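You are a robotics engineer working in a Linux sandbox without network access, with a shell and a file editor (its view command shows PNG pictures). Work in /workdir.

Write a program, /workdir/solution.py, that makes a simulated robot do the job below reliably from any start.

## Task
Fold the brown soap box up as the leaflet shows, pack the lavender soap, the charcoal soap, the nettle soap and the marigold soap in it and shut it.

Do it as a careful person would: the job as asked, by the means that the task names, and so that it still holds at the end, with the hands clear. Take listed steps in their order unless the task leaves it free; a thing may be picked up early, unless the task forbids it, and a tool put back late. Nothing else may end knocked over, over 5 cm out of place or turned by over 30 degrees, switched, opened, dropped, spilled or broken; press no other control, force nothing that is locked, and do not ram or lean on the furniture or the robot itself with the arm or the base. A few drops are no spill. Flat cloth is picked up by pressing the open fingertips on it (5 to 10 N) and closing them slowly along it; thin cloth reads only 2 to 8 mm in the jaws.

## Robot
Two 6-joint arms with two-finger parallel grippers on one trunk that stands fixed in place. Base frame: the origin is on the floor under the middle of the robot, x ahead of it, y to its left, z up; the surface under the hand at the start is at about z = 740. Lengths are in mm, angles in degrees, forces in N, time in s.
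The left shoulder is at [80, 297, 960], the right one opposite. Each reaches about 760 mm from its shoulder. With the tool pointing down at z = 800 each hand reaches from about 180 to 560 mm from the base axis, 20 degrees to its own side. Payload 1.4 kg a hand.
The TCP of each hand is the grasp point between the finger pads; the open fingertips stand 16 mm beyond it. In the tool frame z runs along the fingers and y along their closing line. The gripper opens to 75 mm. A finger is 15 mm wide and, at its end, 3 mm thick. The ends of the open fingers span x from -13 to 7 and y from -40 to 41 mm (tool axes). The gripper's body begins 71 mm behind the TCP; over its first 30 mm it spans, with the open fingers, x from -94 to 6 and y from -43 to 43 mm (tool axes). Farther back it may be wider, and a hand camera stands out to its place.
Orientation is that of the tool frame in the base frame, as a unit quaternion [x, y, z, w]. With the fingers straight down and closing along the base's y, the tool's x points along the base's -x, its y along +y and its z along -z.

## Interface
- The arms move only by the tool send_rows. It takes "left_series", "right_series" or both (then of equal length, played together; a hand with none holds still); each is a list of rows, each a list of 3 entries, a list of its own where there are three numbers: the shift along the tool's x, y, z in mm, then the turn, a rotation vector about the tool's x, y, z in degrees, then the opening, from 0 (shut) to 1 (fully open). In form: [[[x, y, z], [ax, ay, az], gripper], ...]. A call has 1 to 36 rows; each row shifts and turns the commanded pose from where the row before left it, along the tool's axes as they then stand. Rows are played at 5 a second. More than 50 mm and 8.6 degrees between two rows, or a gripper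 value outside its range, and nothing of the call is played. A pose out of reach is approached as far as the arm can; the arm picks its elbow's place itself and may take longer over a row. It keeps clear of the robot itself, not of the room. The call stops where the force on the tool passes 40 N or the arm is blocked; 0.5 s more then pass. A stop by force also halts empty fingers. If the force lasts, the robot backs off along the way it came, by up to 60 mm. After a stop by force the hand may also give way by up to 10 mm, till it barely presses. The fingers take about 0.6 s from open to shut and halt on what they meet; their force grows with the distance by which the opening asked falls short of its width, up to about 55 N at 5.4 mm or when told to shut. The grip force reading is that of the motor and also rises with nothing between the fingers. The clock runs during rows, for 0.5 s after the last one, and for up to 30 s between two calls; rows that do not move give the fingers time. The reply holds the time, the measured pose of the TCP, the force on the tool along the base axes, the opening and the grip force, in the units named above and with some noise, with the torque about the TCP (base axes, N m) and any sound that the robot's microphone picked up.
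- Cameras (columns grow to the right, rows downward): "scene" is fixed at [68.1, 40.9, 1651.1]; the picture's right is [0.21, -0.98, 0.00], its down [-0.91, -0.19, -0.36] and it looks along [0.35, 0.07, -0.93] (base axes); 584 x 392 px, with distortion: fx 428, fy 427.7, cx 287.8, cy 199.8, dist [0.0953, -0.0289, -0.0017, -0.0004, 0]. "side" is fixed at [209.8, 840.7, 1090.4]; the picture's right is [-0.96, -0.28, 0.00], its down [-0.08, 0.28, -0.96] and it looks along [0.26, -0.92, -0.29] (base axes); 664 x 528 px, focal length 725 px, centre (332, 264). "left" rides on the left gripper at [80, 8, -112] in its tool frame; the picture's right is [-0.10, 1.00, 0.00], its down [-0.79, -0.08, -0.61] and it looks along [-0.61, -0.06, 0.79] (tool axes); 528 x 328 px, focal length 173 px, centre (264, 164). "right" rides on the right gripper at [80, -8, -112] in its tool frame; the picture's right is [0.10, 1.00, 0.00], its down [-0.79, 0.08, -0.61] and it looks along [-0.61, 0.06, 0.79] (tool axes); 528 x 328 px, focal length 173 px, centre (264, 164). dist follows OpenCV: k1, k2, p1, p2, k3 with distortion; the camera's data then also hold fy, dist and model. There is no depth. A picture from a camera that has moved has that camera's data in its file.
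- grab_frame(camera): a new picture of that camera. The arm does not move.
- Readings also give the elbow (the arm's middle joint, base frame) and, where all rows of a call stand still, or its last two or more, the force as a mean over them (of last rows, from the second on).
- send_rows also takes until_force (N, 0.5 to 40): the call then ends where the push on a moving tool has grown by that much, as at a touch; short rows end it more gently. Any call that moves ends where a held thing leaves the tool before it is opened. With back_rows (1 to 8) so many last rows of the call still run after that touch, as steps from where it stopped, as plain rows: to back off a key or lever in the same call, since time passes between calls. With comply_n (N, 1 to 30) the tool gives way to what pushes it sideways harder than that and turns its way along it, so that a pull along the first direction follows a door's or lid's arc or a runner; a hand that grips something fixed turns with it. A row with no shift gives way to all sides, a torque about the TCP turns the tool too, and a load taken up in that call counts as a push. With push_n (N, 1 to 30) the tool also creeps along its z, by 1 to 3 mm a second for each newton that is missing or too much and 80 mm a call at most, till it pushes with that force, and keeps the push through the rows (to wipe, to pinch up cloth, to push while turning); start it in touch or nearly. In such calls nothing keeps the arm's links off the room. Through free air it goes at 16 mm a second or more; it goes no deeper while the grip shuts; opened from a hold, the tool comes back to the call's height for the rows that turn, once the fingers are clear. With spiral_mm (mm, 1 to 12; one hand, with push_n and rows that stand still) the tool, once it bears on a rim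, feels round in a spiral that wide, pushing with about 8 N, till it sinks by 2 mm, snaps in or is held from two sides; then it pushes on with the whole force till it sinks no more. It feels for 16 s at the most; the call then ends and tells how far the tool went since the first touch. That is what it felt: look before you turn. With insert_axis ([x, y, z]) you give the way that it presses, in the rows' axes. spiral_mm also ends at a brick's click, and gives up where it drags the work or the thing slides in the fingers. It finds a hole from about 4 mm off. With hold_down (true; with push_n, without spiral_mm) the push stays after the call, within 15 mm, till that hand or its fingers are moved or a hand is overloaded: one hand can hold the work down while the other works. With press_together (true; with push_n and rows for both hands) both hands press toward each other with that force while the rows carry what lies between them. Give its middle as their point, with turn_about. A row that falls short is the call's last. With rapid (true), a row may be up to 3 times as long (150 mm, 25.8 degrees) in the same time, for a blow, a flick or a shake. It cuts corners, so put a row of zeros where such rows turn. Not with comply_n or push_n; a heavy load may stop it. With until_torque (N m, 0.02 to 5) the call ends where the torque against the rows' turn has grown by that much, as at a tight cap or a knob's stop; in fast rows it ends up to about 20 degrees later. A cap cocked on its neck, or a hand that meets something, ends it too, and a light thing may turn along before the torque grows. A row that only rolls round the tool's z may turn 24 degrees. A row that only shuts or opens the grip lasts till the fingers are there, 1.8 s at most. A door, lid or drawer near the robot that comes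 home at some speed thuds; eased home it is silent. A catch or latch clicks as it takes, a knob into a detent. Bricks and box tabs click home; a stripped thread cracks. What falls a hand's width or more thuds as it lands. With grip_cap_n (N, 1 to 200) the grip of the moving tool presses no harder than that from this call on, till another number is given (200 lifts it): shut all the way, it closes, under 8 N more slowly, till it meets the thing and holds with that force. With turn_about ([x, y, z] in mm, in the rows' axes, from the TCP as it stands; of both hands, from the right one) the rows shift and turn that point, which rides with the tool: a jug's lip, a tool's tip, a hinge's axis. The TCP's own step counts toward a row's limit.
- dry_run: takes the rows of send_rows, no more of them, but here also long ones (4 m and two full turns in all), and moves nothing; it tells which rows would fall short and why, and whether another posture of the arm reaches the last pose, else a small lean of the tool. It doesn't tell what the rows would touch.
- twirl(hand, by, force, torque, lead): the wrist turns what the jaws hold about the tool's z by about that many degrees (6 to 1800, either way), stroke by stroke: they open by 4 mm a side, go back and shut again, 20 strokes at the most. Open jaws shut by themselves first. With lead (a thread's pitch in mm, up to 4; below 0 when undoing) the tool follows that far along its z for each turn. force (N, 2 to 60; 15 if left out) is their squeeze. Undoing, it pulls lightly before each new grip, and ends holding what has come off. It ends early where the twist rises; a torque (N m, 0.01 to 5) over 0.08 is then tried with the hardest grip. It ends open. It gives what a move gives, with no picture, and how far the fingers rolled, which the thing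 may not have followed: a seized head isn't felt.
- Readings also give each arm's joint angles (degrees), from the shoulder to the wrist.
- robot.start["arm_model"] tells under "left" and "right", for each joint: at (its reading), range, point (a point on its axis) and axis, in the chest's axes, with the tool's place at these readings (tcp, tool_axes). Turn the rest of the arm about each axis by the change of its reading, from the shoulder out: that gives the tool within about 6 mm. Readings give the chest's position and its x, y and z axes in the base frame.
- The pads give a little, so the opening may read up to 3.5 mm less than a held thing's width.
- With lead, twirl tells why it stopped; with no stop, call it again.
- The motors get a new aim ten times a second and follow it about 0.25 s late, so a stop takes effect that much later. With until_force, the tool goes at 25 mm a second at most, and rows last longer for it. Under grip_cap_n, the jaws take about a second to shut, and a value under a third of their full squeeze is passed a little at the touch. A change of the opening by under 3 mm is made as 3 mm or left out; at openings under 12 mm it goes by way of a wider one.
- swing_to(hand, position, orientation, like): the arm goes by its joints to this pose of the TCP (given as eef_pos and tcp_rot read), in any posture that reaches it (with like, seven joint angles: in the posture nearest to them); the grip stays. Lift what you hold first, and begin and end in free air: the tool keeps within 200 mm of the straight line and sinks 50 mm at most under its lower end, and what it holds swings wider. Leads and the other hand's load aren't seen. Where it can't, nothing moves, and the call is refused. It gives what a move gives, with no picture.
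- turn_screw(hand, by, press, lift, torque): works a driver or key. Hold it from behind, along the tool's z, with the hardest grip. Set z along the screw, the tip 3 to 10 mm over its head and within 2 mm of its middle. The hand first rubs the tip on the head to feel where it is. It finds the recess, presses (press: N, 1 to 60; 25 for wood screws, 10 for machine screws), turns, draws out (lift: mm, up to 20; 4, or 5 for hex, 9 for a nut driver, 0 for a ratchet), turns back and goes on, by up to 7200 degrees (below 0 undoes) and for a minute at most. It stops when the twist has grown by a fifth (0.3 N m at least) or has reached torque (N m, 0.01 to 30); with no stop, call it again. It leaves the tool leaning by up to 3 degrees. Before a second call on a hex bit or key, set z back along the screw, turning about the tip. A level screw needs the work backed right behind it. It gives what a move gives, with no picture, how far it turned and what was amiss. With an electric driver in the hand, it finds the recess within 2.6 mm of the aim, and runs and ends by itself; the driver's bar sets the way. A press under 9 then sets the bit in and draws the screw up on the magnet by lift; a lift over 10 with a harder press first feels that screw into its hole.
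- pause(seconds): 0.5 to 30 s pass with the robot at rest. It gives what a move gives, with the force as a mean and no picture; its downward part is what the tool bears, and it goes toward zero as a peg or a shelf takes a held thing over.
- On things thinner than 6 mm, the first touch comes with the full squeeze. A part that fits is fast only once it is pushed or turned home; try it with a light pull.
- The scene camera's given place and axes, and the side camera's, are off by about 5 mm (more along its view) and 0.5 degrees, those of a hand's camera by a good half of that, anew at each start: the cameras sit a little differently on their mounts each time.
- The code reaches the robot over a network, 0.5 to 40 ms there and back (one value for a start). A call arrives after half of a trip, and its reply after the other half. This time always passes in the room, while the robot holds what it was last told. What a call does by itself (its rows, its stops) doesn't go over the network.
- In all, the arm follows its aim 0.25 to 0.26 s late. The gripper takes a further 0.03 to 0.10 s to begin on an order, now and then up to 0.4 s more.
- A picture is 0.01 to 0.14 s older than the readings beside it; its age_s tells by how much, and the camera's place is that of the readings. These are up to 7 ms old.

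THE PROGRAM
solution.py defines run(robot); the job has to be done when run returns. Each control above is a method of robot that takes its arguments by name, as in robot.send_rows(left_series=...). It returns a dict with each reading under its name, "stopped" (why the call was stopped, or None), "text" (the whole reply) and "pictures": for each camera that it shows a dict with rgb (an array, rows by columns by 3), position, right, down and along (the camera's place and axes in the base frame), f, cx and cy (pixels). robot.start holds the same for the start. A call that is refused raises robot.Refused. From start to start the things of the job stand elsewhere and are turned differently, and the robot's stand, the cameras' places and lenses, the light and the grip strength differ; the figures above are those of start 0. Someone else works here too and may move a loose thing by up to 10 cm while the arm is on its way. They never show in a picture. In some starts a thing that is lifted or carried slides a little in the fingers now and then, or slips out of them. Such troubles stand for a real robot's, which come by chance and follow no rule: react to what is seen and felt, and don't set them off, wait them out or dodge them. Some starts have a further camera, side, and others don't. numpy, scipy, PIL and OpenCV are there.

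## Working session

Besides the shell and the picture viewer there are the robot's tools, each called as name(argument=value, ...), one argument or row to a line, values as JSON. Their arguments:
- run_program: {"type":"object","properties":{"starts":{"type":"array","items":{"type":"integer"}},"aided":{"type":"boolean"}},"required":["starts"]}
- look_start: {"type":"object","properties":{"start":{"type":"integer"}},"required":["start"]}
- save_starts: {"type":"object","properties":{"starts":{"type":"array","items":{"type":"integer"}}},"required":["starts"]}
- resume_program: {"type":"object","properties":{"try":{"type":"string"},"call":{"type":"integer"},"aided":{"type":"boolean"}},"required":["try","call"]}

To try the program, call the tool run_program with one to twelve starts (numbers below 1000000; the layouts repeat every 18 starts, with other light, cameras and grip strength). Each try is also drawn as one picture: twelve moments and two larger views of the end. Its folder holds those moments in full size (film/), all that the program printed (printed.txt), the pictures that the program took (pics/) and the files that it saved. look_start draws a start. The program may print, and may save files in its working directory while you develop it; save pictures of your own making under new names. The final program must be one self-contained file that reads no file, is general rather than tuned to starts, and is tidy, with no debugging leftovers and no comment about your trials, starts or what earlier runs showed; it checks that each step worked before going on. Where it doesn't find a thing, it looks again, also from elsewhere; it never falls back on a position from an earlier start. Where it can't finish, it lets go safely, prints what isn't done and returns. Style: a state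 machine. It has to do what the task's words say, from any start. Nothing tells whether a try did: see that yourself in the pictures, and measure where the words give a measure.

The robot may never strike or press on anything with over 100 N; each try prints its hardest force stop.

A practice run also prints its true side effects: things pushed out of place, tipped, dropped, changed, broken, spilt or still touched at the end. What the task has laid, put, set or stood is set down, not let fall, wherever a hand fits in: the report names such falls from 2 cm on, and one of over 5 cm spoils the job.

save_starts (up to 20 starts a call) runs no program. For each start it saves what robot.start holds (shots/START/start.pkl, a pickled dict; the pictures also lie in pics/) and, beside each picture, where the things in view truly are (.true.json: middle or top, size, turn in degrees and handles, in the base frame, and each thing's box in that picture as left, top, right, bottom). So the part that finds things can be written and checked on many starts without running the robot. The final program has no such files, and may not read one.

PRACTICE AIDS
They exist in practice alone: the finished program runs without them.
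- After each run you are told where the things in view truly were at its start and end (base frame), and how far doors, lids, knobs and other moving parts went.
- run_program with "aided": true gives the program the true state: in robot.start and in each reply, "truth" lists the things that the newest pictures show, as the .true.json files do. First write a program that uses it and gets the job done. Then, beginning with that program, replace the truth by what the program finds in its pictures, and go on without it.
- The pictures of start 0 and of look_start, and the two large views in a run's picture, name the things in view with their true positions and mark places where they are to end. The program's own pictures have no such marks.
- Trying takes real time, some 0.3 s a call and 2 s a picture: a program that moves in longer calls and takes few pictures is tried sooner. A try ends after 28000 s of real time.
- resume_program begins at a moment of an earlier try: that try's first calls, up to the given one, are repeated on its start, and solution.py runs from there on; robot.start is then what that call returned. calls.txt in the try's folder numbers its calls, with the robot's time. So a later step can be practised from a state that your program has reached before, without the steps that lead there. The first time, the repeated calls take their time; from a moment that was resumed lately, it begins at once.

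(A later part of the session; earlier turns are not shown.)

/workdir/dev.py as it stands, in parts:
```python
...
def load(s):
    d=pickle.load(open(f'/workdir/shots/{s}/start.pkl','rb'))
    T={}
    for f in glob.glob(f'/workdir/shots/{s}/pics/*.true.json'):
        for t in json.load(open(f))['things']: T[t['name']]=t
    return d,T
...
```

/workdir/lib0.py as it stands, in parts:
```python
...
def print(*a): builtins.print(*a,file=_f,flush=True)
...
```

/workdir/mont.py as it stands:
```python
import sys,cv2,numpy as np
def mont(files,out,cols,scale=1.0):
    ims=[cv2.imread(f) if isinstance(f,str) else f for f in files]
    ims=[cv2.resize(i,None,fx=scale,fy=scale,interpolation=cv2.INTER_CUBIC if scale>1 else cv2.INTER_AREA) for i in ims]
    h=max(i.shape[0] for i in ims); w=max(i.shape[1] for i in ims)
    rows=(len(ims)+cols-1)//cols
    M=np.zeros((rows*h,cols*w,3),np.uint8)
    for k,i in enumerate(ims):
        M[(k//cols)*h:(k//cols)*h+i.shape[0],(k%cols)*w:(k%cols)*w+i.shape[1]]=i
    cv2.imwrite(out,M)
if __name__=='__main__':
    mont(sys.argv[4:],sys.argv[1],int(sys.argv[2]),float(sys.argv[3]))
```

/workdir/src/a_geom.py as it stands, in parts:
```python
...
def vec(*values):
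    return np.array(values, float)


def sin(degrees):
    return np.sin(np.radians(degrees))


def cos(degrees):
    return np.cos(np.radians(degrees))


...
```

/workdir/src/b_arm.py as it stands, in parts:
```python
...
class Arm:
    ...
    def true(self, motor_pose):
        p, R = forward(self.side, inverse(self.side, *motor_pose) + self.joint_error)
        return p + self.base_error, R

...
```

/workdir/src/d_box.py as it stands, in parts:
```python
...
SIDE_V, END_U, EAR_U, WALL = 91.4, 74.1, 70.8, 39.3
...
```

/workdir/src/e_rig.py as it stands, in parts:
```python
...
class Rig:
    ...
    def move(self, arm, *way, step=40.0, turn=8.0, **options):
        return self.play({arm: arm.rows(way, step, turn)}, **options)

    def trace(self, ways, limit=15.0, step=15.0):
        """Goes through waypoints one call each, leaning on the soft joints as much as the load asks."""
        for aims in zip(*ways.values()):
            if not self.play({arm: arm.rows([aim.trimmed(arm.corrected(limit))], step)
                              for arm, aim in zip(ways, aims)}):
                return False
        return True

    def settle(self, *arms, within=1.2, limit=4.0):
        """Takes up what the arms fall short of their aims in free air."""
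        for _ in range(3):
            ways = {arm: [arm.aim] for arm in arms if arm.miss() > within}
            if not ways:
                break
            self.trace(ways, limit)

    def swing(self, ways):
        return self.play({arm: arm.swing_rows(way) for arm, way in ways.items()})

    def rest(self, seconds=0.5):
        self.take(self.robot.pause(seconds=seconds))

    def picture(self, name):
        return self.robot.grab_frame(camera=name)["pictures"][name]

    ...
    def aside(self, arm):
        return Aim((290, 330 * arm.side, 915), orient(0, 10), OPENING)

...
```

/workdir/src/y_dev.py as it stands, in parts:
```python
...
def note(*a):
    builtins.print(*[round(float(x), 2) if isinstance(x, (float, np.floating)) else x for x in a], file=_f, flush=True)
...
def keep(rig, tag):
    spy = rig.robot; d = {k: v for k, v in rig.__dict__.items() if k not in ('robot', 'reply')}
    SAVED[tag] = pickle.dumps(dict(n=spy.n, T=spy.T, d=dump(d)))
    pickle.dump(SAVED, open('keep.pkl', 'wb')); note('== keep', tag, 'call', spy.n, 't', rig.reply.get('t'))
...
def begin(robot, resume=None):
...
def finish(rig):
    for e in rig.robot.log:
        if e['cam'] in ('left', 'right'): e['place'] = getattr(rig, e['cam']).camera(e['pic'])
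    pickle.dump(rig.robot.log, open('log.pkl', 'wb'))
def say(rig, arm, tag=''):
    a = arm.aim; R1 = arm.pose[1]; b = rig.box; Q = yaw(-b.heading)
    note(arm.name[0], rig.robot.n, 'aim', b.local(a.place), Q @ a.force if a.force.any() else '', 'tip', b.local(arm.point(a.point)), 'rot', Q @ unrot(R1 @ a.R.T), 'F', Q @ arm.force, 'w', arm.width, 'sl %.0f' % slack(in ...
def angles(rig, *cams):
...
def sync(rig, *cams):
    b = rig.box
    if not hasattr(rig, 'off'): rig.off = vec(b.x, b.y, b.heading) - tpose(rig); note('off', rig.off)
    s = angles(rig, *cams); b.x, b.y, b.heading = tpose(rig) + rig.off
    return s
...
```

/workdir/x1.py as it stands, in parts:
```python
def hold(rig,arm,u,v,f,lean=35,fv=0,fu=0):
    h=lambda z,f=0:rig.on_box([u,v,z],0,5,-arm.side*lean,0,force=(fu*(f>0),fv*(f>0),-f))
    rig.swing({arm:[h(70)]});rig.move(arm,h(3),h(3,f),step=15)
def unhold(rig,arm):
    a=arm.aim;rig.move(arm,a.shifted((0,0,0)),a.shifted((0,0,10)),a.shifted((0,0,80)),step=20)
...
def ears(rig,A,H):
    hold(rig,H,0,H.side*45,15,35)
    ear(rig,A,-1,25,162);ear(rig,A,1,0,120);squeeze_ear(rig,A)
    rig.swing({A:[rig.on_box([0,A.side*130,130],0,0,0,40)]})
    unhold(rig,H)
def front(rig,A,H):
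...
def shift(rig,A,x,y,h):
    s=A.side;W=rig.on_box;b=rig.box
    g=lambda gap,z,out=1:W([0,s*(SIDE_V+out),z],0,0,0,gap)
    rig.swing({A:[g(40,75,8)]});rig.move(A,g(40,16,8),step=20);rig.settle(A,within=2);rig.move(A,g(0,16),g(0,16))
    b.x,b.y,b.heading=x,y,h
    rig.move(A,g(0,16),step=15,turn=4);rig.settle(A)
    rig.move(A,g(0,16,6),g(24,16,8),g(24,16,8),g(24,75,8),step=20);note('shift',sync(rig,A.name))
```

```bash
cd /workdir && cat src/e_rig.py src/y_dev.py mk.sh last.sh lab.py
```

```text
# ---------------------------------------------------------------- the robot

class Rig:
    """Both arms, the cameras and what is known about the box."""

    def __init__(self, robot):
        self.robot = robot
        self.left, self.right = self.arms = [Arm(name, robot.start) for name in ("left", "right")]
        self.box = None
        self.reply = robot.start

    def take(self, reply):
        self.reply = reply
        for arm in self.arms:
            arm.read(reply)

    def play(self, plans, **options):
        """Plays rows for one arm or both; tells whether all of them ran."""
        count = max(len(rows) for rows in plans.values())
        plans = {arm: rows + rows[-1:] * (count - len(rows)) for arm, rows in plans.items()}
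        for first in range(0, count, 36):
            series = {arm.name + "_series": arm.series(rows[first:first + 36]) for arm, rows in plans.items()}
            self.take(self.robot.send_rows(**series, **options))
            if self.reply["stopped"] or "out of reach" in self.reply["text"]:
                for arm in plans:
                    arm.give_in()
                return False
        return True

    def move(self, arm, *way, step=40.0, turn=8.0, **options):
        return self.play({arm: arm.rows(way, step, turn)}, **options)

    def trace(self, ways, limit=15.0, step=15.0):
        """Goes through waypoints one call each, leaning on the soft joints as much as the load asks."""
        for aims in zip(*ways.values()):
            if not self.play({arm: arm.rows([aim.trimmed(arm.corrected(limit))], step)
                              for arm, aim in zip(ways, aims)}):
                return False
        return True

    def settle(self, *arms, within=1.2, limit=4.0):
        """Takes up what the arms fall short of their aims in free air."""
        for _ in range(3):
            ways = {arm: [arm.aim] for arm in arms if arm.miss() > within}
            if not ways:
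                break
            self.trace(ways, limit)

    def swing(self, ways):
        return self.play({arm: arm.swing_rows(way) for arm, way in ways.items()})

    def rest(self, seconds=0.5):
        self.take(self.robot.pause(seconds=seconds))

    def picture(self, name):
        return self.robot.grab_frame(camera=name)["pictures"][name]

    def look(self, arm):
        picture = self.picture(arm.name)
        return View(picture, arm.camera(picture))

    def aside(self, arm):
        return Aim((290, 330 * arm.side, 915), orient(0, 10), OPENING)

    def on_box(self, place, heading=0.0, pitch=0.0, roll=0.0, gap=None, point=(0, 0, TIP), force=(0, 0, 0)):
        """A waypoint given in the box frame."""
        box = self.box
        return Aim(box.at(place), orient(box.heading + heading, pitch, roll), gap, point, yaw(box.heading) @ force)


def survey(rig):
    """Finds the blank, and looks at it from several sides to learn the arms' errors."""
    rig.swing({arm: [rig.aside(arm)] for arm in rig.arms})
    score, rig.box = find_blank([View(rig.picture("scene"))])
    if score < 0.5:
        raise Trouble("the blank is not to be seen")
    box = rig.box
    middle = box.at([20, 0, 0])
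    sightings = []
    for arm in rig.arms:
        pictures = []
        for x, y, z, heading, pitch, roll in ((0, 90, 170, 0, 15, 10), (-20, 60, 140, 75, 25, 0),
                                              (0, 20, 110, 35, 5, -15), (30, 70, 110, 0, 20, 28),
                                              (-30, 110, 130, 50, 0, 0)):
            p = vec(np.clip(middle[0] + x, 340, 430), middle[1] * 0.7 + y * arm.side, TABLE + z)
            rig.swing({arm: [Aim(p, orient(-heading * arm.side, pitch, -roll * arm.side), OPENING, (0, 0, 0))]})
            rig.rest()
            pictures.append(rig.picture(arm.name))
        rig.swing({arm: [rig.aside(arm)]})
        arm.eye_shift = find_eye_shift(arm, pictures)
        for picture in pictures:
            view = View(picture, arm.camera(picture))
            if place_camera(view, box, rough=True):
                sightings.append((arm, picture, (box.local(view.position), yaw(-box.heading) @ view.axes)))
    misfit = calibrate(rig.arms, box, sightings)
    note("survey", score, len(sightings), misfit, box.x, box.y, box.heading)
    for arm in rig.arms:
        note(arm.name, arm.joint_error, arm.base_error, arm.eye_shift, arm.eye_turn)


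# ---- dev hooks
import pickle, builtins, copy
np.set_printoptions(suppress=True, linewidth=200, precision=1)
_f = open('out.txt', 'w')
def note(*a):
    builtins.print(*[round(float(x), 2) if isinstance(x, (float, np.floating)) else x for x in a], file=_f, flush=True)
class Spy:
    def __init__(s, robot):
        s.robot = robot; s.start = robot.start; s.Refused = robot.Refused; s.n = 0; s.T = {}; s.seen = []; s.log = []; s.truth(robot.start)
    def truth(s, r):
        if r.get('truth') is not None and r.get('pictures'):
            s.seen = []
            for t in r['truth']:
                k = t['name'].replace('brown soap box', '').strip() or 'box'; s.T[k] = t; s.seen.append(k)
    def __getattr__(s, name):
        def call(**kw):
            r = getattr(s.robot, name)(**kw); s.n += 1; s.truth(r)
            if name == 'grab_frame':
                s.log.append(dict(n=s.n, cam=kw['camera'], pic=r['pictures'][kw['camera']], T=dict(s.T), seen=list(s.seen)))
            elif name != 'dry_run':
                extra = [l for l in r['text'].split('\n') if not l.startswith(('t:', 'left_', 'right_', 'chest', 'left joints allow', 'right joints allow'))]
                if extra or r['stopped']: note('   !', s.n, r['stopped'], extra)
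            return r
        return call
SAVED = {}; TOLD = {}
def keep(rig, tag):
    spy = rig.robot; d = {k: v for k, v in rig.__dict__.items() if k not in ('robot', 'reply')}
    SAVED[tag] = pickle.dumps(dict(n=spy.n, T=spy.T, d=dump(d)))
    pickle.dump(SAVED, open('keep.pkl', 'wb')); note('== keep', tag, 'call', spy.n, 't', rig.reply.get('t'))
def dump(x):
    if isinstance(x, (Arm, Box, Aim)): return ('@', type(x).__name__, {k: dump(v) for k, v in x.__dict__.items()})
    if isinstance(x, dict): return {k: dump(v) for k, v in x.items()}
    if isinstance(x, list): return [dump(v) for v in x]
    return x
def undump(x):
    if isinstance(x, tuple) and len(x) == 3 and isinstance(x[0], str) and x[0] == '@':
        o = object.__new__(globals()[x[1]]); o.__dict__.update(undump(x[2])); return o
    if isinstance(x, dict): return {k: undump(v) for k, v in x.items()}
    if isinstance(x, list): return [undump(v) for v in x]
    return x
def begin(robot, resume=None):
    spy = Spy(robot)
    if not resume: return Rig(spy)
    SAVED.update(pickle.load(open('/workdir/runs/%s/keep.pkl' % resume[0], 'rb')))
    k = pickle.loads(SAVED[resume[1]]); rig = object.__new__(Rig); rig.__dict__.update(undump(k['d']))
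    rig.left, rig.right = rig.arms; rig.robot = spy; rig.reply = robot.start; spy.n = k['n']; spy.T = k['T']
    if 'folds' not in rig.box.__dict__: rig.box.folds = dict.fromkeys(PANELS, 0.0)
    for a in rig.arms:
        if 'aim' not in a.__dict__: a.aim = Aim(*a.true(a.sent), point=(0, 0, 0))
        if 'trim' not in a.aim.__dict__: a.aim.trim = np.zeros(6)
    return rig
def finish(rig):
    for e in rig.robot.log:
        if e['cam'] in ('left', 'right'): e['place'] = getattr(rig, e['cam']).camera(e['pic'])
    pickle.dump(rig.robot.log, open('log.pkl', 'wb'))
def say(rig, arm, tag=''):
    a = arm.aim; R1 = arm.pose[1]; b = rig.box; Q = yaw(-b.heading)
    note(arm.name[0], rig.robot.n, 'aim', b.local(a.place), Q @ a.force if a.force.any() else '', 'tip', b.local(arm.point(a.point)), 'rot', Q @ unrot(R1 @ a.R.T), 'F', Q @ arm.force, 'w', arm.width, 'sl %.0f' % slack(inverse(arm.side, *arm.sent)), tag)
def angles(rig, *cams):
    seen = set(); T = rig.robot.T
    for c in cams: rig.picture(c); seen |= set(rig.robot.seen)
    short = lambda k: ''.join(w[0] for w in k.split()).upper()
    b = T['box']
    now = {short(k): '%.0f' % T[k]['now'] for k in sorted(seen) if 'now' in T[k]}
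    if 'box' in seen: now['box'] = '%d,%d,%d/%d/%d' % (*b['centre'], b['yaw'] + 90, b['tilt'])
    out = ' '.join('%s=%s' % (k, v) for k, v in now.items() if v != TOLD.get(k, '0') and (v != '-0' or k in TOLD)); TOLD.update(now)
    return '[' + out + ']'

def tpose(rig):
    b = rig.robot.T['box']; return vec(b['centre'][0], b['centre'][1], b['yaw'] + 90)
def sync(rig, *cams):
    b = rig.box
    if not hasattr(rig, 'off'): rig.off = vec(b.x, b.y, b.heading) - tpose(rig); note('off', rig.off)
    s = angles(rig, *cams); b.x, b.y, b.heading = tpose(rig) + rig.off
    return s
def ang(rig, k): return rig.robot.T[k]['now']

TNAME = {'front': 'front wall', 'top': 'wall top', 'inner': 'inner wall', 'back': 'back wall', 'lid': 'lid', 'flap': 'lid flap', 'left wing': 'left lid wing', 'right wing': 'right lid wing'}
def tbox(T, off=(0, 0, 0)):
    b = T['box']; box = Box(*(vec(b['centre'][0], b['centre'][1], b['yaw'] + 90) + off))
    for k in PANELS:
        t = T.get(TNAME.get(k, k))
        if t and 'now' in t: box.folds[k] = t['now']
    return box
def overlay(view, box, scale=2, colour=(0, 255, 0)):
    im = cv2.resize(np.ascontiguousarray(view.picture['rgb'][..., ::-1]), None, fx=scale, fy=scale, interpolation=cv2.INTER_CUBIC)
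    return wire(im, view, box, scale, colour)
def wire(im, view, box, scale, colour):
    F = box.frames()
    for k, (_, o, _, _) in PANELS.items():
        R, t = F[k]; P = np.c_[o, np.full(len(o), CARD / 2)] @ R.T + t
        if (view.local(P)[:, 2] > 10).all():
            cv2.polylines(im, [np.int32(((view.project(P) + .5) * scale - .5) * 16)], True, colour, 1, cv2.LINE_AA, 4)
    return im
#!/bin/bash
# mk.sh exp.py : dev build
cat src/[a-x]_*.py src/y_dev.py $1 > solution.py; python3 -m py_compile solution.py
#!/bin/bash
# last.sh [cols scale filter]: print out.txt of the newest run and tile its pictures
D=$(ls -d runs/*/ | sort -V | tail -1); echo $D; cat $D/out.txt 2>/dev/null| sed "s/ sl [0-9]*//; s/\.0\b//g; s/  */ /g" | cut -c1-260; tail -5 $D/printed.txt | cut -c1-300
if [ -n "$1" ]; then F=$(ls $D/pics/*.png | grep -v '/000_' | grep -E "${3:-png}"); echo $F | sed "s#$D/pics/##g"; python3 mont.py v/a.png $1 $2 $F; fi
import pickle,glob,sys
from mont import mont
exec(''.join(open(f).read() for f in sorted(glob.glob('/workdir/src/[a-y]_*.py'))).replace("open('out.txt', 'w')","__import__('sys').stdout"))
def state(run,tag):
    K=pickle.loads(pickle.load(open('/workdir/runs/%s/keep.pkl'%run,'rb'))[tag]);return undump(K['d'])
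def log(run):
    L=pickle.load(open('/workdir/runs/%s/log.pkl'%run,'rb'));T={}
    for e in L: T=dict(T,**e['T']);e['T']=T
    return L
```

```bash
cd /workdir && cat x1.py; cat e9.py
```

```text
def hold(rig,arm,u,v,f,lean=35,fv=0,fu=0):
    h=lambda z,f=0:rig.on_box([u,v,z],0,5,-arm.side*lean,0,force=(fu*(f>0),fv*(f>0),-f))
    rig.swing({arm:[h(70)]});rig.move(arm,h(3),h(3,f),step=15)
def unhold(rig,arm):
    a=arm.aim;rig.move(arm,a.shifted((0,0,0)),a.shifted((0,0,10)),a.shifted((0,0,80)),step=20)
def side(rig,A,H):
    s=A.side;W=rig.on_box
    hold(rig,H,-10,-s*15,25,fv=s*6)
    def p(th,d=0,N=0,T=0,z=0):
        a=vec(0,s*cos(th),sin(th));n=vec(0,-s*sin(th),cos(th))
        return W(vec(-15,s*SIDE_V,z)+(WALL+d)*a,0,0,-s*5,75,(0,s*37.5,TIP),-N*a+T*n)
    rig.swing({A:[p(0,10,z=70)]})
    rig.move(A,p(0,10,z=15),p(0,8,T=-3),step=12);say(rig,A,'down')
    rig.move(A,p(0,0,15,-3),step=14);say(rig,A,'push')
    rig.move(A,p(2,0,16,2),p(18,0,15,8),p(34,0,12,10),step=10);say(rig,A,angles(rig,A.name))
    rig.move(A,p(30),p(20,20),step=15);note('rest',sync(rig,A.name));assert ang(rig,A.name+' side')>6
    def c(th,f=0,r=27):
        a=vec(0,s*cos(th),sin(th));n=vec(0,-s*sin(th),cos(th))
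        return W(vec(0,s*SIDE_V,1.3)+r*a-4*n,0,0,-s*np.interp(th,(20,60,100),(40,25,5)),0,force=f*n)
    lo=lambda v,z,f=(0,0,0):W([0,s*v,z],0,0,-s*40,0,force=f)
    def polar():
        _,v,z=rig.box.local(A.point(vec(0,0,TIP)));return bearing(s*v-SIDE_V,z-1.3),np.hypot(s*v-SIDE_V,z-1.3)
    rig.move(A,lo(145,25),lo(140,1,(0,0,-2)),lo(124,1,(0,-s*3,-1)),step=12);say(rig,A,'under')
    F=7;ph,r=polar()
    for i in range(10):
        t=ph+8;a=vec(0,s*cos(t),sin(t));n=vec(0,-s*sin(t),cos(t))
        rig.move(A,W(vec(0,s*SIDE_V,1.3)+(min(r,38)-2)*a,0,0,-s*40,0,force=F*n-0.3*F*a),step=14)
        p0=ph;ph,r=polar();note('  F',F,'ph',ph,'r',r)
        if ph>50 or r>44: break
        if ph-p0<6: F=min(F+1.5,14)
    rig.move(A,c(ph,0,38),c(25,0,40),lo(140,8),step=15);note('rest',sync(rig,A.name));th=ang(rig,A.name+' side')
    rig.move(A,lo(115,3,(0,-s*1,0)),c(th+15,5),step=10);say(rig,A)
    for th in (60,75,90,105,118,130,140):
        rig.trace({A:[c(th,5)]},8)
        if th in(60,90,118,140):say(rig,A,angles(rig,A.name) if th in(90,140) else '')
    rig.move(A,c(110,0,32),c(80,0,36),c(55,0,40),W([0,s*135,70],0,0,-s*20),step=15);note('rest',sync(rig,A.name))
    unhold(rig,H)
def ear(rig,A,e,first,top):
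    s=A.side;W=rig.on_box
    def tw(ph,gap,h=16,out=1,turn=None):
        t=ph if turn is None else turn
        return W(vec(e*EAR_U,s*(SIDE_V+out),h)+35*vec(e*cos(ph),-s*sin(ph),0),-s*(t if e>0 else 180-t),0,0,gap)
    rig.swing({A:[tw(0,50,75,7,first)]})
    rig.move(A,tw(0,50,16,7,first),step=20);rig.settle(A,within=2);rig.move(A,tw(first,0),tw(first,0));say(rig,A,angles(rig,A.name))
    rig.move(A,*[tw(ph,0) for ph in np.linspace(first,top,9)[1:]]);say(rig,A,angles(rig,A.name))
    back=0.535*top
    rig.move(A,*[tw(ph,0) for ph in np.linspace(top,back,4)[1:]],tw(back,18,16,4),tw(back,18,16,4),tw(back,18,70,6),step=20);note('rest',sync(rig,A.name))
def squeeze_ear(rig,A):
    s=A.side;W=rig.on_box
    def p(along,inner,outer,h=18):
        return W([EAR_U+along,s*(SIDE_V-(inner+outer)/2),h],0,0,0,inner-outer)
    rig.move(A,p(42,22,-22,70),p(42,22,-22),step=20)
    rig.move(A,p(10,24,-20),p(-6,24,-16),p(-18,20,-8),p(-26,14,-3),step=8);say(rig,A,angles(rig,A.name))
    rig.move(A,p(-26,1.5,1.5),p(-26,1.5,1.5));say(rig,A,angles(rig,A.name))
    rig.move(A,p(-26,14,-2),p(-18,22,-4),p(-6,24,-10),p(10,24,-18),p(16,24,-20),p(16,24,-20,70),step=12);note('rest',sync(rig,A.name))
def ears(rig,A,H):
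    hold(rig,H,0,H.side*45,15,35)
    ear(rig,A,-1,25,162);ear(rig,A,1,0,120);squeeze_ear(rig,A)
    rig.swing({A:[rig.on_box([0,A.side*130,130],0,0,0,40)]})
    unhold(rig,H)
def front(rig,A,H):
    W=rig.on_box;s=A.side;v0=s*18
    hold(rig,H,0,-s*50,26,35,fu=-5);say(rig,H)
    def p(th,d=0,N=0,T=0,z=0,gap=75):
        a=vec(-cos(th),0,sin(th));n=vec(sin(th),0,cos(th))
        return W(vec(-END_U,v0,z)+(83.4+d)*a,-s*90,3,s*5*max(0,1-th/45),gap,(0,-s*gap/2,TIP),-N*a+T*n)
    rig.swing({A:[p(0,8,z=90)]})
    rig.move(A,p(0,8,z=15),p(0,5,T=-3),step=12)
    rig.move(A,p(0,0,11,-4),step=12);say(rig,A)
    way=[p(2,0,11,1),p(12,0,11,2),p(24,-1,11,2),p(34,-3,11,2),p(46,-7,11,2)]
    rig.move(A,*way,step=12);say(rig,A,angles(rig,A.name))
    rig.move(A,p(32,-2,6),p(20,0,2),p(12,12),p(0,10,z=4),step=15);note('rest',sync(rig,A.name))
    th=ang(rig,'front wall')+0.5*ang(rig,'wall top')+0.45*ang(rig,'inner wall');z=-min(25,83*sin(th)-3)
    rig.move(A,p(th,0,4,0,z),p(th+15,0,5,2,z),p(55,0,4,3,z),step=12);say(rig,A,angles(rig,A.name))
    rig.move(A,p(70,0,2,3,z),p(85,0,0,3,z),step=12);say(rig,A,angles(rig,A.name,'side'))
def crease(rig,A):
    W=rig.on_box;s=A.side;v0=s*22
    def q(ph,gap,lean=0,up=9,f=0,du=0):
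        return W(vec(-END_U-39.3*cos(ph)-up*sin(lean)+du,v0,1.3+39.3*sin(ph)+up),-s*90,8,-s*lean,gap,force=(-f*sin(ph),0,-f))
    rig.move(A,q(82,12),q(82,0),q(82,0),step=12);say(rig,A,angles(rig,A.name))
    rig.move(A,q(65,0,3,9,3),q(45,0,8,9,5),q(25,0,13,9,6),q(5,0,18,9,6),step=12);say(rig,A,angles(rig,A.name))
    rig.move(A,q(22,0,0),q(22,44,0,9,0,-8),q(22,44,0,9,0,-8),q(22,44,0,60,0,-8),step=15);note('rest',sync(rig,A.name,'side'))
def roll(rig,A):
    W=rig.on_box;s=A.side;v0=s*22
    a=lambda t:vec(-cos(t),0,sin(t))
    def q(ph,al,be,gap,lean=0,r=25,out=0):
        t=ph+al+be
        return W(vec(-END_U,v0,1.3)+39.3*a(ph)+6.9*a(ph+al)+r*a(t)+(1.3+out)*a(t-90),-s*90,8,s*lean,gap,(0,s*(gap/2+1),TIP))
    ph,al,be=[ang(rig,k) for k in('front wall','wall top','inner wall')]
    rig.move(A,q(ph,al,be,0,10,out=20).shifted(50*UP,0),q(ph,al,be,0,10,out=20),step=15);say(rig,A)
    for w in((35,55,5,0,10),(50,65,5,10,10),(65,75,8,30,10),(78,85,10,45,10),(86,95,15,55,10),(90,100,30,55,8),(90,100,45,50,5),(90,95,62,35,2),(90,90,80,20,0)):
        rig.trace({A:[q(*w)]},12);say(rig,A,angles(rig,A.name))
        if w[2] in(8,30,62):rig.picture('side')
    p=lambda gap:W([-END_U+3.4,v0,12],-s*90,8,0,gap)
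    rig.move(A,p(6),p(6));say(rig,A,angles(rig,A.name))
    rig.move(A,p(40),p(40),p(40).shifted(70*UP),step=15);note('rest',sync(rig,A.name,'side'))
def shift(rig,A,x,y,h):
    s=A.side;W=rig.on_box;b=rig.box
    g=lambda gap,z,out=1:W([0,s*(SIDE_V+out),z],0,0,0,gap)
    rig.swing({A:[g(40,75,8)]});rig.move(A,g(40,16,8),step=20);rig.settle(A,within=2);rig.move(A,g(0,16),g(0,16))
    b.x,b.y,b.heading=x,y,h
    rig.move(A,g(0,16),step=15,turn=4);rig.settle(A)
    rig.move(A,g(0,16,6),g(24,16,8),g(24,16,8),g(24,75,8),step=20);note('shift',sync(rig,A.name))

def run(robot):
    rig=begin(robot,('034_start9','front'));L,R=rig.arms;W=rig.on_box;b=rig.box
    note(sync(rig,'right'))
    crease(rig,R)
    rig.rest();keep(rig,'crease')
    roll(rig,R)
    rig.rest();keep(rig,'roll')
    finish(rig)
```

View /workdir/start0/pics/000_scene.png

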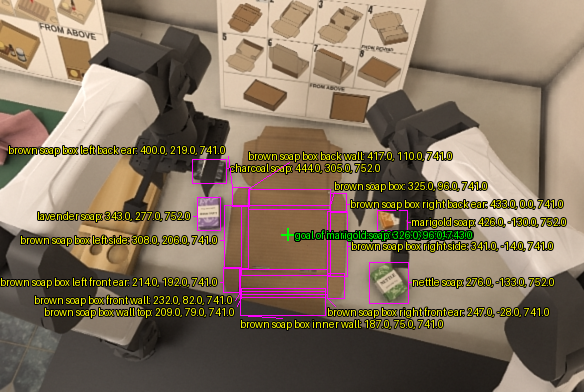

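```bash
cd /workdir && ls v/ && ls runs/037_start9 runs/037_start9/pics && cat runs/037_start9/out.txt | cut -c1-220; cat mont.py; python3 -c "
import json
for t in json.load(open('shots/9/pics/000_scene.true.json')): print(t)
" | cut -c1-420
```

```text
a.png
b.png
c.png
runs/037_start9:
calls.txt
film
film.png
keep.pkl
log.pkl
out.txt
pics
printed.txt
solution.py

runs/037_start9/pics:
224_right.json
224_right.png
226_right.json
226_right.png
229_right.json
229_right.png
231_right.json
231_right.png
232_side.json
232_side.png
236_right.json
236_right.png
238_right.json
238_right.png
240_right.json
240_right.png
241_side.json
241_side.png
243_right.json
243_right.png
245_right.json
245_right.png
247_right.json
247_right.png
248_side.json
248_side.png
250_right.json
250_right.png
253_right.json
253_right.png
254_side.json
254_side.png
256_right.json
256_right.png
258_right.json
258_right.png
260_right.json
260_right.png
261_side.json
261_side.png
[BW=1 FW=73 IW=7 LBE=96 LFE=83 LS=69 RBE=92 RFE=82 RS=67 WT=23 box=393,6,741/-3/0]
r 188 aim [-79.6 -22.   49.2]  tip [-86.6 -24.5  49.4] rot [-0.5  1.5 -0.2] F [1.3 1.8 1. ] w 2.0 sl 50 [FW=72 IW=3 RS=66 WT=16]
r 190 aim [-116.   -22.    13.7] [-0.5  0.  -6. ] tip [-120.8  -24.7   11.9] rot [-0.8  0.5 -2.2] F [-4.9 -6.1  6.1] w 2.0 sl 43 [BW=0 FW=4 IW=73 WT=31]
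rest [FW=24 IW=35 WT=14]
== keep crease call 194 t 257.7
r 195 aim [-143.3  -22.    38.8]  tip [-146.2  -20.7   40.6] rot [ 0.3  0.1 -0.2] F [-0.7 -0.6  1.7] w 0.0 sl 58 
r 197 aim [-105.4  -22.    55.8]  tip [-109.1  -24.6   55.6] rot [-0.6  0.6  0.3] F [-4.3 -5.7  0.3] w 0.0 sl 59 [FW=38 IW=41 WT=16]
r 199 aim [-85.1 -22.   60. ]  tip [-88.4 -24.3  60.1] rot [-0.5  0.6 -0.1] F [-3.8 -1.8  2. ] w 10.0 sl 59 [FW=54 IW=50 WT=20]
r 201 aim [-64.9 -22.   55.7]  tip [-63.2 -24.7  58.3] rot [-0.1 -0.1 -0.2] F [-4.2 -3.3  2.9] w 29.8 sl 60 [FW=77 IW=54 LFE=84 RFE=84 WT=23]
r 204 aim [-51.  -22.   46.1]  tip [-46.8 -24.   53.3] rot [-0.7 -0.7 -0.4] F [-2.9 -3.5  7. ] w 44.8 sl 62 [FW=96 IW=52 LFE=110 LS=71 RFE=113 RS=69 WT=20]
r 206 aim [-45.6 -22.   34.7]  tip [-44.8 -24.1  50.6] rot [-0.9 -1.2 -0.4] F [-7.7 -4.6 15.3] w 54.5 sl 66 [FW=98 LFE=113 RFE=116 RS=70 WT=21]
r 208 aim [-47.3 -22.   24.3]  tip [-43.9 -24.1  47.7] rot [-0.8 -3.3 -0.6] F [-10.4  -6.   27.4] w 54.5 sl 67 [IW=53 LFE=115 LS=72 RFE=118 RS=71 WT=22]
r 211 aim [-51.9 -22.   19.7]  tip [-45.4 -25.3  42.6] rot [-1.4 -2.3 -0.7] F [-8.4 -4.9 30.5] w 50.2 sl 66 [IW=56 LFE=117 LS=73 RFE=120 RS=72 WT=23]
r 213 aim [-56.3 -22.   17.5]  tip [-46.4 -25.4  41.7] rot [-0.5 -2.8 -1.1] F [-6.9 -6.  31. ] w 35.0 sl 64 [IW=57]
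r 216 aim [-61.6 -22.   16.2]  tip [-49.3 -23.6  41.6] rot [-0.6 -3.3 -0.8] F [-3.8 -5.6 29.1] w 21.5 sl 60 [FW=97 IW=59 RS=73]
r 218 aim [-70.7 -22.   12. ]  tip [-61.9 -21.   47.2] rot [ 0.1 -3.4 -0.5] F [-3.9 -4.1 15.5] w 6.0 sl 56 [IW=51 LFE=118 WT=28]
rest [FW=56 IW=35 LFE=83 LS=69 RFE=83 RS=67 WT=14]
== keep roll call 222 t 273.7
import sys,cv2,numpy as np
def mont(files,out,cols,scale=1.0):
    ims=[cv2.imread(f) if isinstance(f,str) else f for f in files]
    ims=[cv2.resize(i,None,fx=scale,fy=scale,interpolation=cv2.INTER_CUBIC if scale>1 else cv2.INTER_AREA) for i in ims]
    h=max(i.shape[0] for i in ims); w=max(i.shape[1] for i in ims)
    rows=(len(ims)+cols-1)//cols
    M=np.zeros((rows*h,cols*w,3),np.uint8)
    for k,i in enumerate(ims):
        M[(k//cols)*h:(k//cols)*h+i.shape[0],(k%cols)*w:(k%cols)*w+i.shape[1]]=i
    cv2.imwrite(out,M)
if __name__=='__main__':
    mont(sys.argv[4:],sys.argv[1],int(sys.argv[2]),float(sys.argv[3]))
time_s
things
```

```bash
cd /workdir
cat > e9.py <<'E'

def press_side(rig,A,H):
    s=A.side;W=rig.on_box
    hold(rig,H,-10,-s*30,20,fv=s*4)
    def c(th,f=0,r=30):
        a=vec(0,s*cos(th),sin(th));n=vec(0,-s*sin(th),cos(th))
        return W(vec(0,s*SIDE_V,1.3)+r*a-4*n,0,0,-s*np.interp(th,(20,60,100),(40,25,10)),0,force=f*n)
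    rig.swing({A:[W([0,s*135,80],0,0,-s*20,0)]})
    rig.move(A,c(50),step=15)
    for th,f in ((75,2),(90,3),(105,4),(120,5),(135,7),(145,12),(155,18),(165,24),(172,30)):
        rig.trace({A:[c(th,f)]},5)
        if th>100:say(rig,A,angles(rig,A.name))
    rig.picture('side')
    rig.move(A,c(150,3),c(125,0,32),c(100,0,34),c(70,0,38),W([0,s*135,70],0,0,-s*20),step=15);note('rest',sync(rig,A.name))
    unhold(rig,H)
def run(robot):
    rig=begin(robot,('025_start9','sides'));L,R=rig.arms;W=rig.on_box;b=rig.box
    note(sync(rig,'right','left'))
    press_side(rig,R,L)
    rig.rest();keep(rig,'p')
    finish(rig)
E
cat x1.py e9.py > e.py; ./mk.sh e.py
```

```text
(no output)
```

resume_program(
  try="025_start9",
  call=94,
  aided=true,
)

```text
start 9: the program ran to its end; ended at 135 s after 27 calls; force stops 0; side effects: none; picture: runs/038_start9/film.png
truly, at the start (base frame, mm): brown soap box middle [374.0, 34.0, 741.0], turned -86.0 degrees; lavender soap middle [606.0, 240.0, 752.0], turned -57.0 degrees; brown soap box inside top [376.0, 34.0, 743.0], turned -86.0 degrees; charcoal soap middle [328.0, 259.0, 752.0], turned 31.0 degrees; nettle soap middle [359.0, -174.0, 752.0], turned 147.0 degrees; marigold soap middle [561.0, -206.0, 752.0], turned 85.0 degrees; brown soap box right front ear middle [287.0, -84.0, 741.0], turned to 0.0 degrees (shut 90.0, open 0.0); brown soap box right side middle [382.0, -77.0, 741.0], turned to 0.0 degrees (shut 90.0, open 0.0); brown soap box left front ear middle [271.0, 138.0, 741.0], turned to 0.0 degrees (shut 90.0, open 0.0); brown soap box front wall middle [280.0, 27.0, 741.0], turned to -0.0 degrees (shut 90.0, open 0.0); brown soap box wall top middle [258.0, 25.0, 741.0],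 turned to -0.0 degrees (shut 90.0, open 0.0); brown soap box left side middle [366.0, 145.0, 741.0], turned to 0.0 degrees (shut 90.0, open 0.0); brown soap box inner wall middle [235.0, 24.0, 741.0], turned to -0.0 degrees (shut 90.0, open 0.0); brown soap box right back ear middle [475.0, -70.0, 741.0], turned to 0.0 degrees (shut 90.0, open 0.0); brown soap box back wall middle [467.0, 41.0, 741.0], turned to -0.0 degrees (shut 90.0, open 0.0); brown soap box left back ear middle [459.0, 151.0, 741.0], turned to 0.0 degrees (shut 90.0, open 0.0)
truly, at the end (base frame, mm): brown soap box middle [374.0, 33.0, 742.0], turned -86.0 degrees; lavender soap middle [606.0, 240.0, 752.0], turned -57.0 degrees; brown soap box inside top [375.0, 33.0, 743.0], turned -86.0 degrees; charcoal soap middle [328.0, 259.0, 752.0], turned 31.0 degrees; nettle soap middle [359.0, -174.0, 752.0], turned 147.0 degrees; marigold soap middle [561.0, -206.0, 752.0], turned 85.0 degrees; brown soap box right side middle [380.0, -59.0, 761.0], turned to 88.7 degrees (shut 90.0, open 0.0); brown soap box left side middle [366.0, 131.0, 760.0], turned to 68.8 degrees (shut 90.0, open 0.0); brown soap box right front ear middle [292.0, -80.0, 761.0], turned to -39.2 degrees (shut 90.0, open 0.0); brown soap box right back ear middle [469.0, -66.0, 761.0], turned to -39.2 degrees (shut 90.0, open 0.0); brown soap box left front ear middle [272.0, 125.0, 759.0], turned to -1.4 degrees (shut 90.0, open 0.0); brown soap box front wall middle [280.0, 26.0, 742.0], turned to 0.0 degrees (shut 90.0, open 0.0); brown soap box left back ear middle [459.0, 139.0, 759.0], turned to -1.4 degrees (shut 90.0, open 0.0); brown soap box back wall middle [467.0, 40.0, 742.0], turned to 0.0 degrees (shut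 90.0, open 0.0); brown soap box wall top middle [257.0, 25.0, 742.0], turned to -0.0 degrees (shut 90.0, open 0.0); brown soap box inner wall middle [235.0, 23.0, 742.0], turned to -0.0 degrees (shut 90.0, open 0.0)
truly, parts that move: brown soap box right front ear turns from 90 (shut) to 0 (open) degrees: 0 at the start, -78.9 to 0 on the way, -39.2 at the end; brown soap box right side turns from 90 (shut) to 0 (open) degrees: 0 at the start, 0 to 161.1 on the way, 88.7 at the end; brown soap box left front ear turns from 90 (shut) to 0 (open) degrees: 0 at the start, -1.4 to 0 on the way, -1.4 at the end; brown soap box front wall turns from 90 (shut) to 0 (open) degrees: -0 at the start, -0 to -0 on the way, 0 at the end; brown soap box wall top turns from 90 (shut) to 0 (open) degrees: -0 at the start, -0 to -0 on the way, -0 at the end; brown soap box left side turns from 90 (shut) to 0 (open) degrees: 0 at the start, 0 to 68.9 on the way, 68.8 at the end; brown soap box inner wall turns from 90 (shut) to 0 (open) degrees: -0 at the start, -0 to -0 on the way, -0 at the end; brown soap box right back ear turns from 90 (shut) to 0 (open) degrees: 0 at the start, -78.9 to 0 on the way, -39.2 at the end
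```

```bash
cd /workdir && ./last.sh
```

```text
runs/038_start9/
[LBE=-1 LFE=-1 LS=69 RS=67 box=374,34,741/4/0]
r 104 aim [ -0. -87.5 31.3] [-0. 3.9 -1. ] tip [ 0.2 -87.3 30.1] rot [-0.3 0.2 -0. ] F [ 0.2 -3. -2.8] w 0 [RS=103]
r 106 aim [ 0. -79.9 29.3] [-0. 4.3 -2.5] tip [ 0. -81.8 28.2] rot [-0.3 0.1 -0. ] F [-3.2 -5.5 1.1] w 0 [RS=115]
r 108 aim [ -0. -73. 25.3] [-0. 4.9 -4.9] tip [ -0.2 -74.8 23.8] rot [ 0.1 -0.1 0.1] F [-1.3 -5.2 3.5] w 0 [RS=131]
r 110 aim [ -0. -69.1 21.8] [-0. 6.9 -9.8] tip [ -0.6 -71.8 21.2] rot [-0.5 -0.2 -0.1] F [-3.5 -8.6 7.2] w 0 [RBE=-5 RFE=-5 RS=137]
r 112 aim [ -0. -65.9 17.6] [ 0. 7.6 -16.3] tip [ -0.9 -70.4 18.1] rot [-1.1 0.5 -0.1] F [-1.6 -8.6 15.7] w 0 [RBE=-16 RFE=-16 RS=142]
r 114 aim [ -0. -63.5 12.9] [ -0. 6.2 -23.2] tip [ -1.4 -68.9 14.5] rot [-1.5 0.5 -0. ] F [ 3. -5.6 22.6] w 0 [RBE=-33 RFE=-33 RS=148]
r 116 aim [ -0. -62.2 9.4] [ 0. 4.2 -29.7] tip [ -1.5 -67.7 7.7] rot [-1.3 0.6 0.1] F [-2.3 -8.2 29.8] w 0 [RBE=-79 RFE=-79 RS=161]
rest [RBE=-39 RFE=-39 RS=89]
== keep p call 121 t 135.1
```

```bash
cd /workdir
cat > e9.py <<'E'

def press_side(rig,A,H):
    s=A.side;W=rig.on_box
    hold(rig,H,-10,-s*30,20,fv=s*4)
    def c(th,f=0,r=30):
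        a=vec(0,s*cos(th),sin(th));n=vec(0,-s*sin(th),cos(th))
        return W(vec(0,s*SIDE_V,1.3)+r*a-4*n,0,0,-s*np.interp(th,(20,60,100),(40,25,10)),0,force=f*n)
    rig.swing({A:[W([0,s*135,80],0,0,-s*20,0)]})
    rig.move(A,c(50),step=15)
    for th,f in ((75,2),(90,3),(105,4),(120,5),(135,7),(145,12),(155,18),(165,24),(170,28)):
        rig.trace({A:[c(th,f)]},5)
        if th>150:say(rig,A,angles(rig,A.name))
    rig.move(A,c(150,3),c(125,0,32),c(100,0,34),c(70,0,38),W([0,s*135,70],0,0,-s*20),step=15);note('rest',sync(rig,A.name))
    unhold(rig,H)
def ear(rig,A,e,first,top):
    s=A.side;W=rig.on_box
    def tw(ph,gap,h=16,out=0,turn=None):
        t=ph if turn is None else turn
        return W(vec(e*EAR_U,s*(SIDE_V+out),h)+35*vec(e*cos(ph),-s*sin(ph),0),-s*(t if e>0 else 180-t),0,0,gap)
    rig.swing({A:[tw(-20,60,75,0,first)]})
    rig.move(A,tw(-20,60,16,0,first),step=20);rig.settle(A,within=2);say(rig,A,angles(rig,A.name));rig.move(A,tw(0,30,16,0,first),tw(first,0),tw(first,0));say(rig,A,angles(rig,A.name))
    rig.move(A,*[tw(ph,0) for ph in np.linspace(first,top,9)[1:]]);say(rig,A,angles(rig,A.name))
    back=0.535*top
    rig.move(A,*[tw(ph,0) for ph in np.linspace(top,back,4)[1:]],tw(back,18,16,1),tw(back,18,16,1),tw(back,18,70,2),step=20);note('rest',sync(rig,A.name))
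def run(robot):
    rig=begin(robot,('038_start9','p'));L,R=rig.arms;W=rig.on_box;b=rig.box
    note(sync(rig,'right','left'))
    rig.swing({R:[rig.aside(R)]})
    press_side(rig,L,R)
    rig.swing({a:[rig.aside(a)] for a in rig.arms})
    rig.rest();keep(rig,'sides')
    for A,H in ((R,L),(L,R)):
        ears(rig,A,H)
        rig.swing({a:[rig.aside(a)] for a in rig.arms})
    shift(rig,R,392,10,0)
    rig.swing({a:[rig.aside(a)] for a in rig.arms})
    rig.rest();note(sync(rig,'scene'));keep(rig,'ears')
    front(rig,R,L)
    rig.rest();keep(rig,'front')
    finish(rig)
E
cat x1.py e9.py > e.py; ./mk.sh e.py
```

```text
(no output)
```

resume_program(
  try="038_start9",
  call=121,
  aided=true,
)

```text
start 9: the program ran to its end; ended at 303 s after 123 calls; force stops 0; side effects: soap box is still touched; soap box inner is still touched; soap box left side is still touched; picture: runs/039_start9/film.png
truly, at the start (base frame, mm): brown soap box middle [374.0, 34.0, 741.0], turned -86.0 degrees; lavender soap middle [606.0, 240.0, 752.0], turned -57.0 degrees; brown soap box inside top [376.0, 34.0, 743.0], turned -86.0 degrees; charcoal soap middle [328.0, 259.0, 752.0], turned 31.0 degrees; nettle soap middle [359.0, -174.0, 752.0], turned 147.0 degrees; marigold soap middle [561.0, -206.0, 752.0], turned 85.0 degrees; brown soap box right front ear middle [287.0, -84.0, 741.0], turned to 0.0 degrees (shut 90.0, open 0.0); brown soap box right side middle [382.0, -77.0, 741.0], turned to 0.0 degrees (shut 90.0, open 0.0); brown soap box left front ear middle [271.0, 138.0, 741.0], turned to 0.0 degrees (shut 90.0, open 0.0); brown soap box front wall middle [280.0, 27.0, 741.0], turned to -0.0 degrees (shut 90.0, open 0.0); brown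 soap box wall top middle [258.0, 25.0, 741.0], turned to -0.0 degrees (shut 90.0, open 0.0); brown soap box left side middle [366.0, 145.0, 741.0], turned to 0.0 degrees (shut 90.0, open 0.0); brown soap box inner wall middle [235.0, 24.0, 741.0], turned to -0.0 degrees (shut 90.0, open 0.0); brown soap box right back ear middle [475.0, -70.0, 741.0], turned to 0.0 degrees (shut 90.0, open 0.0); brown soap box back wall middle [467.0, 41.0, 741.0], turned to -0.0 degrees (shut 90.0, open 0.0); brown soap box left back ear middle [459.0, 151.0, 741.0], turned to 0.0 degrees (shut 90.0, open 0.0)
truly, at the end (base frame, mm): brown soap box middle [391.0, 10.0, 741.0], turned -89.0 degrees; lavender soap middle [606.0, 240.0, 752.0], turned -57.0 degrees; brown soap box inside top [393.0, 10.0, 743.0], turned -89.0 degrees; charcoal soap middle [328.0, 259.0, 752.0], turned 31.0 degrees; nettle soap middle [359.0, -174.0, 752.0], turned 147.0 degrees; marigold soap middle [561.0, -206.0, 752.0], turned 85.0 degrees; brown soap box left side middle [389.0, 106.0, 760.0], turned to 75.5 degrees (shut 90.0, open 0.0); brown soap box inner wall middle [307.0, 7.0, 794.0], turned to 6.0 degrees (shut 90.0, open 0.0); brown soap box wall top middle [295.0, 7.0, 775.0], turned to 68.0 degrees (shut 90.0, open 0.0); brown soap box left back ear middle [460.0, 86.0, 766.0], turned to 90.5 degrees (shut 90.0, open 0.0); brown soap box front wall middle [305.0, 7.0, 757.0], turned to 51.2 degrees (shut 90.0, open 0.0); brown soap box left front ear middle [316.0, 81.0, 766.0], turned to 82.9 degrees (shut 90.0, open 0.0); brown soap box right front ear middle [319.0, -63.0, 764.0], turned to 80.6 degrees (shut 90.0, open 0.0); brown soap box back wall middle [485.0, 12.0, 741.0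], turned to 0.2 degrees (shut 90.0, open 0.0); brown soap box right side middle [394.0, -85.0, 761.0], turned to 82.1 degrees (shut 90.0, open 0.0); brown soap box right back ear middle [463.0, -61.0, 764.0], turned to 91.9 degrees (shut 90.0, open 0.0)
truly, parts that move: brown soap box right front ear turns from 90 (shut) to 0 (open) degrees: 0 at the start, -78.9 to 149 on the way, 80.6 at the end; brown soap box right side turns from 90 (shut) to 0 (open) degrees: 0 at the start, 0 to 161.1 on the way, 82.1 at the end; brown soap box left front ear turns from 90 (shut) to 0 (open) degrees: 0 at the start, -78.9 to 162.1 on the way, 82.9 at the end; brown soap box front wall turns from 90 (shut) to 0 (open) degrees: -0 at the start, -0 to 51.3 on the way, 51.2 at the end; brown soap box wall top turns from 90 (shut) to 0 (open) degrees: -0 at the start, -0 to 68 on the way, 68 at the end; brown soap box left side turns from 90 (shut) to 0 (open) degrees: 0 at the start, 0 to 161.6 on the way, 75.5 at the end; brown soap box inner wall turns from 90 (shut) to 0 (open) degrees: -0 at the start, -0 to 15.3 on the way, 6 at the end; brown soap box right back ear turns from 90 (shut) to 0 (open) degrees: 0 at the start, -78.9 to 172 on the way, 91.9 at the end
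```

```bash
cd /workdir && ./last.sh
```

```text
runs/039_start9/
[LBE=-1 LFE=-1 LS=69 RBE=-39 RFE=-39 RS=89 box=374,33,742/4/0]
l 136 aim [ 0. 65.9 17.6] [ -0. -7.6 -16.3] tip [-0.1 67.6 21.5] rot [-0.3 0.2 0. ] F [-4.2 8.4 18.1] w 0 [LBE=-23 LFE=-23 LS=145 box=373,33,741/4/0]
l 138 aim [ 0. 63.5 12.9] [ 0. -6.2 -23.2] tip [ 0.1 65.9 16. ] rot [0.1 0.2 0. ] F [-3.8 7. 23.3] w 0 [LBE=-69 LFE=-69 LS=159]
l 140 aim [ 0. 62.6 10.4] [ 0. -4.9 -27.6] tip [-2.1 66.1 10.2] rot [ 0.6 1. -0.1] F [-2. 7.6 34. ] w 0 [LBE=-79 LFE=-79 LS=162]
rest [LBE=-40 LFE=-40 LS=89]
== keep sides call 145 t 161.8
r 151 aim [-103.7 -103.4 16. ] tip [-104.9 -102.4 15.1] rot [-0.1 0.2 0.1] F [-0.4 -1.3 2.5] w 60 [LS=83]
 ! 152 None ["right hand out of reach, approached as far as the arm can: row 1 (row 1: the arm would meet the robot's body; short by 9 mm and 0 degrees)"]
r 153 aim [-111.7 -105.1 29.9] tip [-111.7 -105.1 29.9] rot [0. 0. 0.] F [-1. -1.6 0.3] w 30 [RFE=-34]
r 155 aim [-37.5 -80.6 16. ] tip [-26. -70.8 15.3] rot [ 2.1 -1.7 1.1] F [ 6.2 2. -2.7] w 1.8 [BW=-0 LBE=-44 LFE=-33 LS=80 RFE=149 RS=88 box=372,26,742/3/0]
rest [LBE=-42 RFE=76 RS=86]
r 163 aim [ 103.7 -103.4 16. ] tip [ 106.3 -100. 17.5] rot [ 0.7 -0.5 0.3] F [ 2.5 1.5 -0.7] w 59.5 [box=372,27,742/3/0]
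r 165 aim [105.8 -91.4 16. ] tip [116.2 -89.1 24.9] rot [ 0.5 -1.9 0.4] F [ 2.1 -0.6 1.6] w 1.8 [LS=81 RBE=1 RS=90 box=372,27,741/3/0]
r 167 aim [ 53.3 -61.1 16. ] tip [ 50.2 -52.6 23.7] rot [ 1.2 0.4 -0.1] F [4.8 5.3 1.4] w 1.8 [BW=0 LBE=-41 RBE=120 RS=92]
rest [RBE=60 RS=89]
r 172 aim [ 44.8 -85.9 18. ] tip [ 66.8 -83.3 21.4] rot [ 0.9 -4. -0. ] F [ 6.8 1.5 -0.7] w 17 [RBE=129 RS=92]
r 174 aim [ 44.8 -89.9 18. ] tip [ 66.4 -90.1 21. ] rot [-0.4 -4.1 -0.4] F [ 5.4 -0.6 1.5] w 3 [LBE=-40 RBE=172 RS=91]
rest [LS=80 RBE=92 RS=89]
l 187 aim [-103.7 103.4 16. ] tip [-101.4 101.2 17.9] rot [-0.3 -0.6 -0.3] F [-0.3 3.4 0. ] w 59.5 [FW=-0 LS=81 WT=0]
l 189 aim [-102.5 76.6 16. ] tip [-107.2 78.4 19.1] rot [0.1 0.8 0.2] F [-0.2 -2.2 0.7] w 2 [FW=1 LFE=27 LS=90 RS=86 box=373,31,741/1/0]
l 191 aim [-37.5 80.6 16. ] tip [-29.5 82.3 17.4] rot [ 0. -1.2 -0.7] F [-0.8 4.4 2.3] w 2 [LFE=162 box=371,32,741/2/0]
rest [LFE=83 LS=89 box=370,32,741/3/0]
l 198 aim [103.7 103.4 16. ] tip [104.8 102.1 16.7] rot [-0. -0.3 0.1] F [ 9.5 -3.6 -0.9] w 59.8 [L=-0 RS=85]
l 200 aim [105.8 91.4 16. ] tip [111.5 92.4 19.2] rot [-0.5 -1.1 0.3] F [ 2.2 -1.1 0.7] w 2 [LBE=-1 box=370,33,741/3/0]
l 202 aim [53.3 61.1 16. ] tip [50.5 58.6 20. ] rot [-0.4 0.4 0.3] F [ 4.4 -5.6 1. ] w 2 [LBE=120 LS=91 box=369,33,741/3/0]
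rest [LBE=60 LS=89]
l 207 aim [44.8 85.9 18. ] tip [57.8 86.6 16. ] rot [-0.6 -1.9 0.6] F [ 8.9 -5.1 -2.1] w 17 [LBE=144 LS=87]
l 209 aim [44.8 89.9 18. ] tip [55.6 91.1 16. ] rot [ 0.3 -1.7 1. ] F [ 3.5 -1.4 -1.1] w 4.5 [LBE=172 LS=90 RS=84]
rest [LBE=91 LS=85]
shift [BW=-0 LBE=90 RS=89 box=390,10,742/1/0]
[]
== keep ears call 229 t 281.7
l 231 aim [-0. 50. 3.] [ -5. 0. -26.] tip [-7.2 54. -0.7] rot [1.1 1.8 0.4] F [ 2.4 2. 25.5] w 0 
r 234 aim [-157.5 -18. 0. ] [11. -0. -4.] tip [-151.6 -13.4 2. ] rot [ 0.8 -1.9 0. ] F [-12.6 -1.1 3.9] w 75 
r 236 aim [-127.2 -18. 55. ] [ 9.1 -0. -6.5] tip [-110.6 -13.9 53. ] rot [ 1. -3.2 -0.2] F [-9.4 -4.5 3. ] w 75 [BW=0 FW=13 IW=15 LS=76 WT=64 box=391,10,741/1/0]
rest [FW=2 IW=3 WT=41]
r 240 aim [-121.9 -18. 43.3] [ 4.8 0. -1.6] tip [-107.4 -7.4 41.4] rot [ 2.4 -3.1 -0.1] F [-5.1 -1.5 -2.6] w 75 [FW=26 IW=5 RS=87 WT=63]
r 243 aim [-81.4 -18. 58.1] [ 3. -0. 0.3] tip [-77.5 -9.5 63.7] rot [ 1.9 -1.6 -0.2] F [-5.1 -2.3 -0.5] w 75 [FW=51 IW=6 RFE=81 RS=82 WT=68]
== keep front call 244 t 303.3
```

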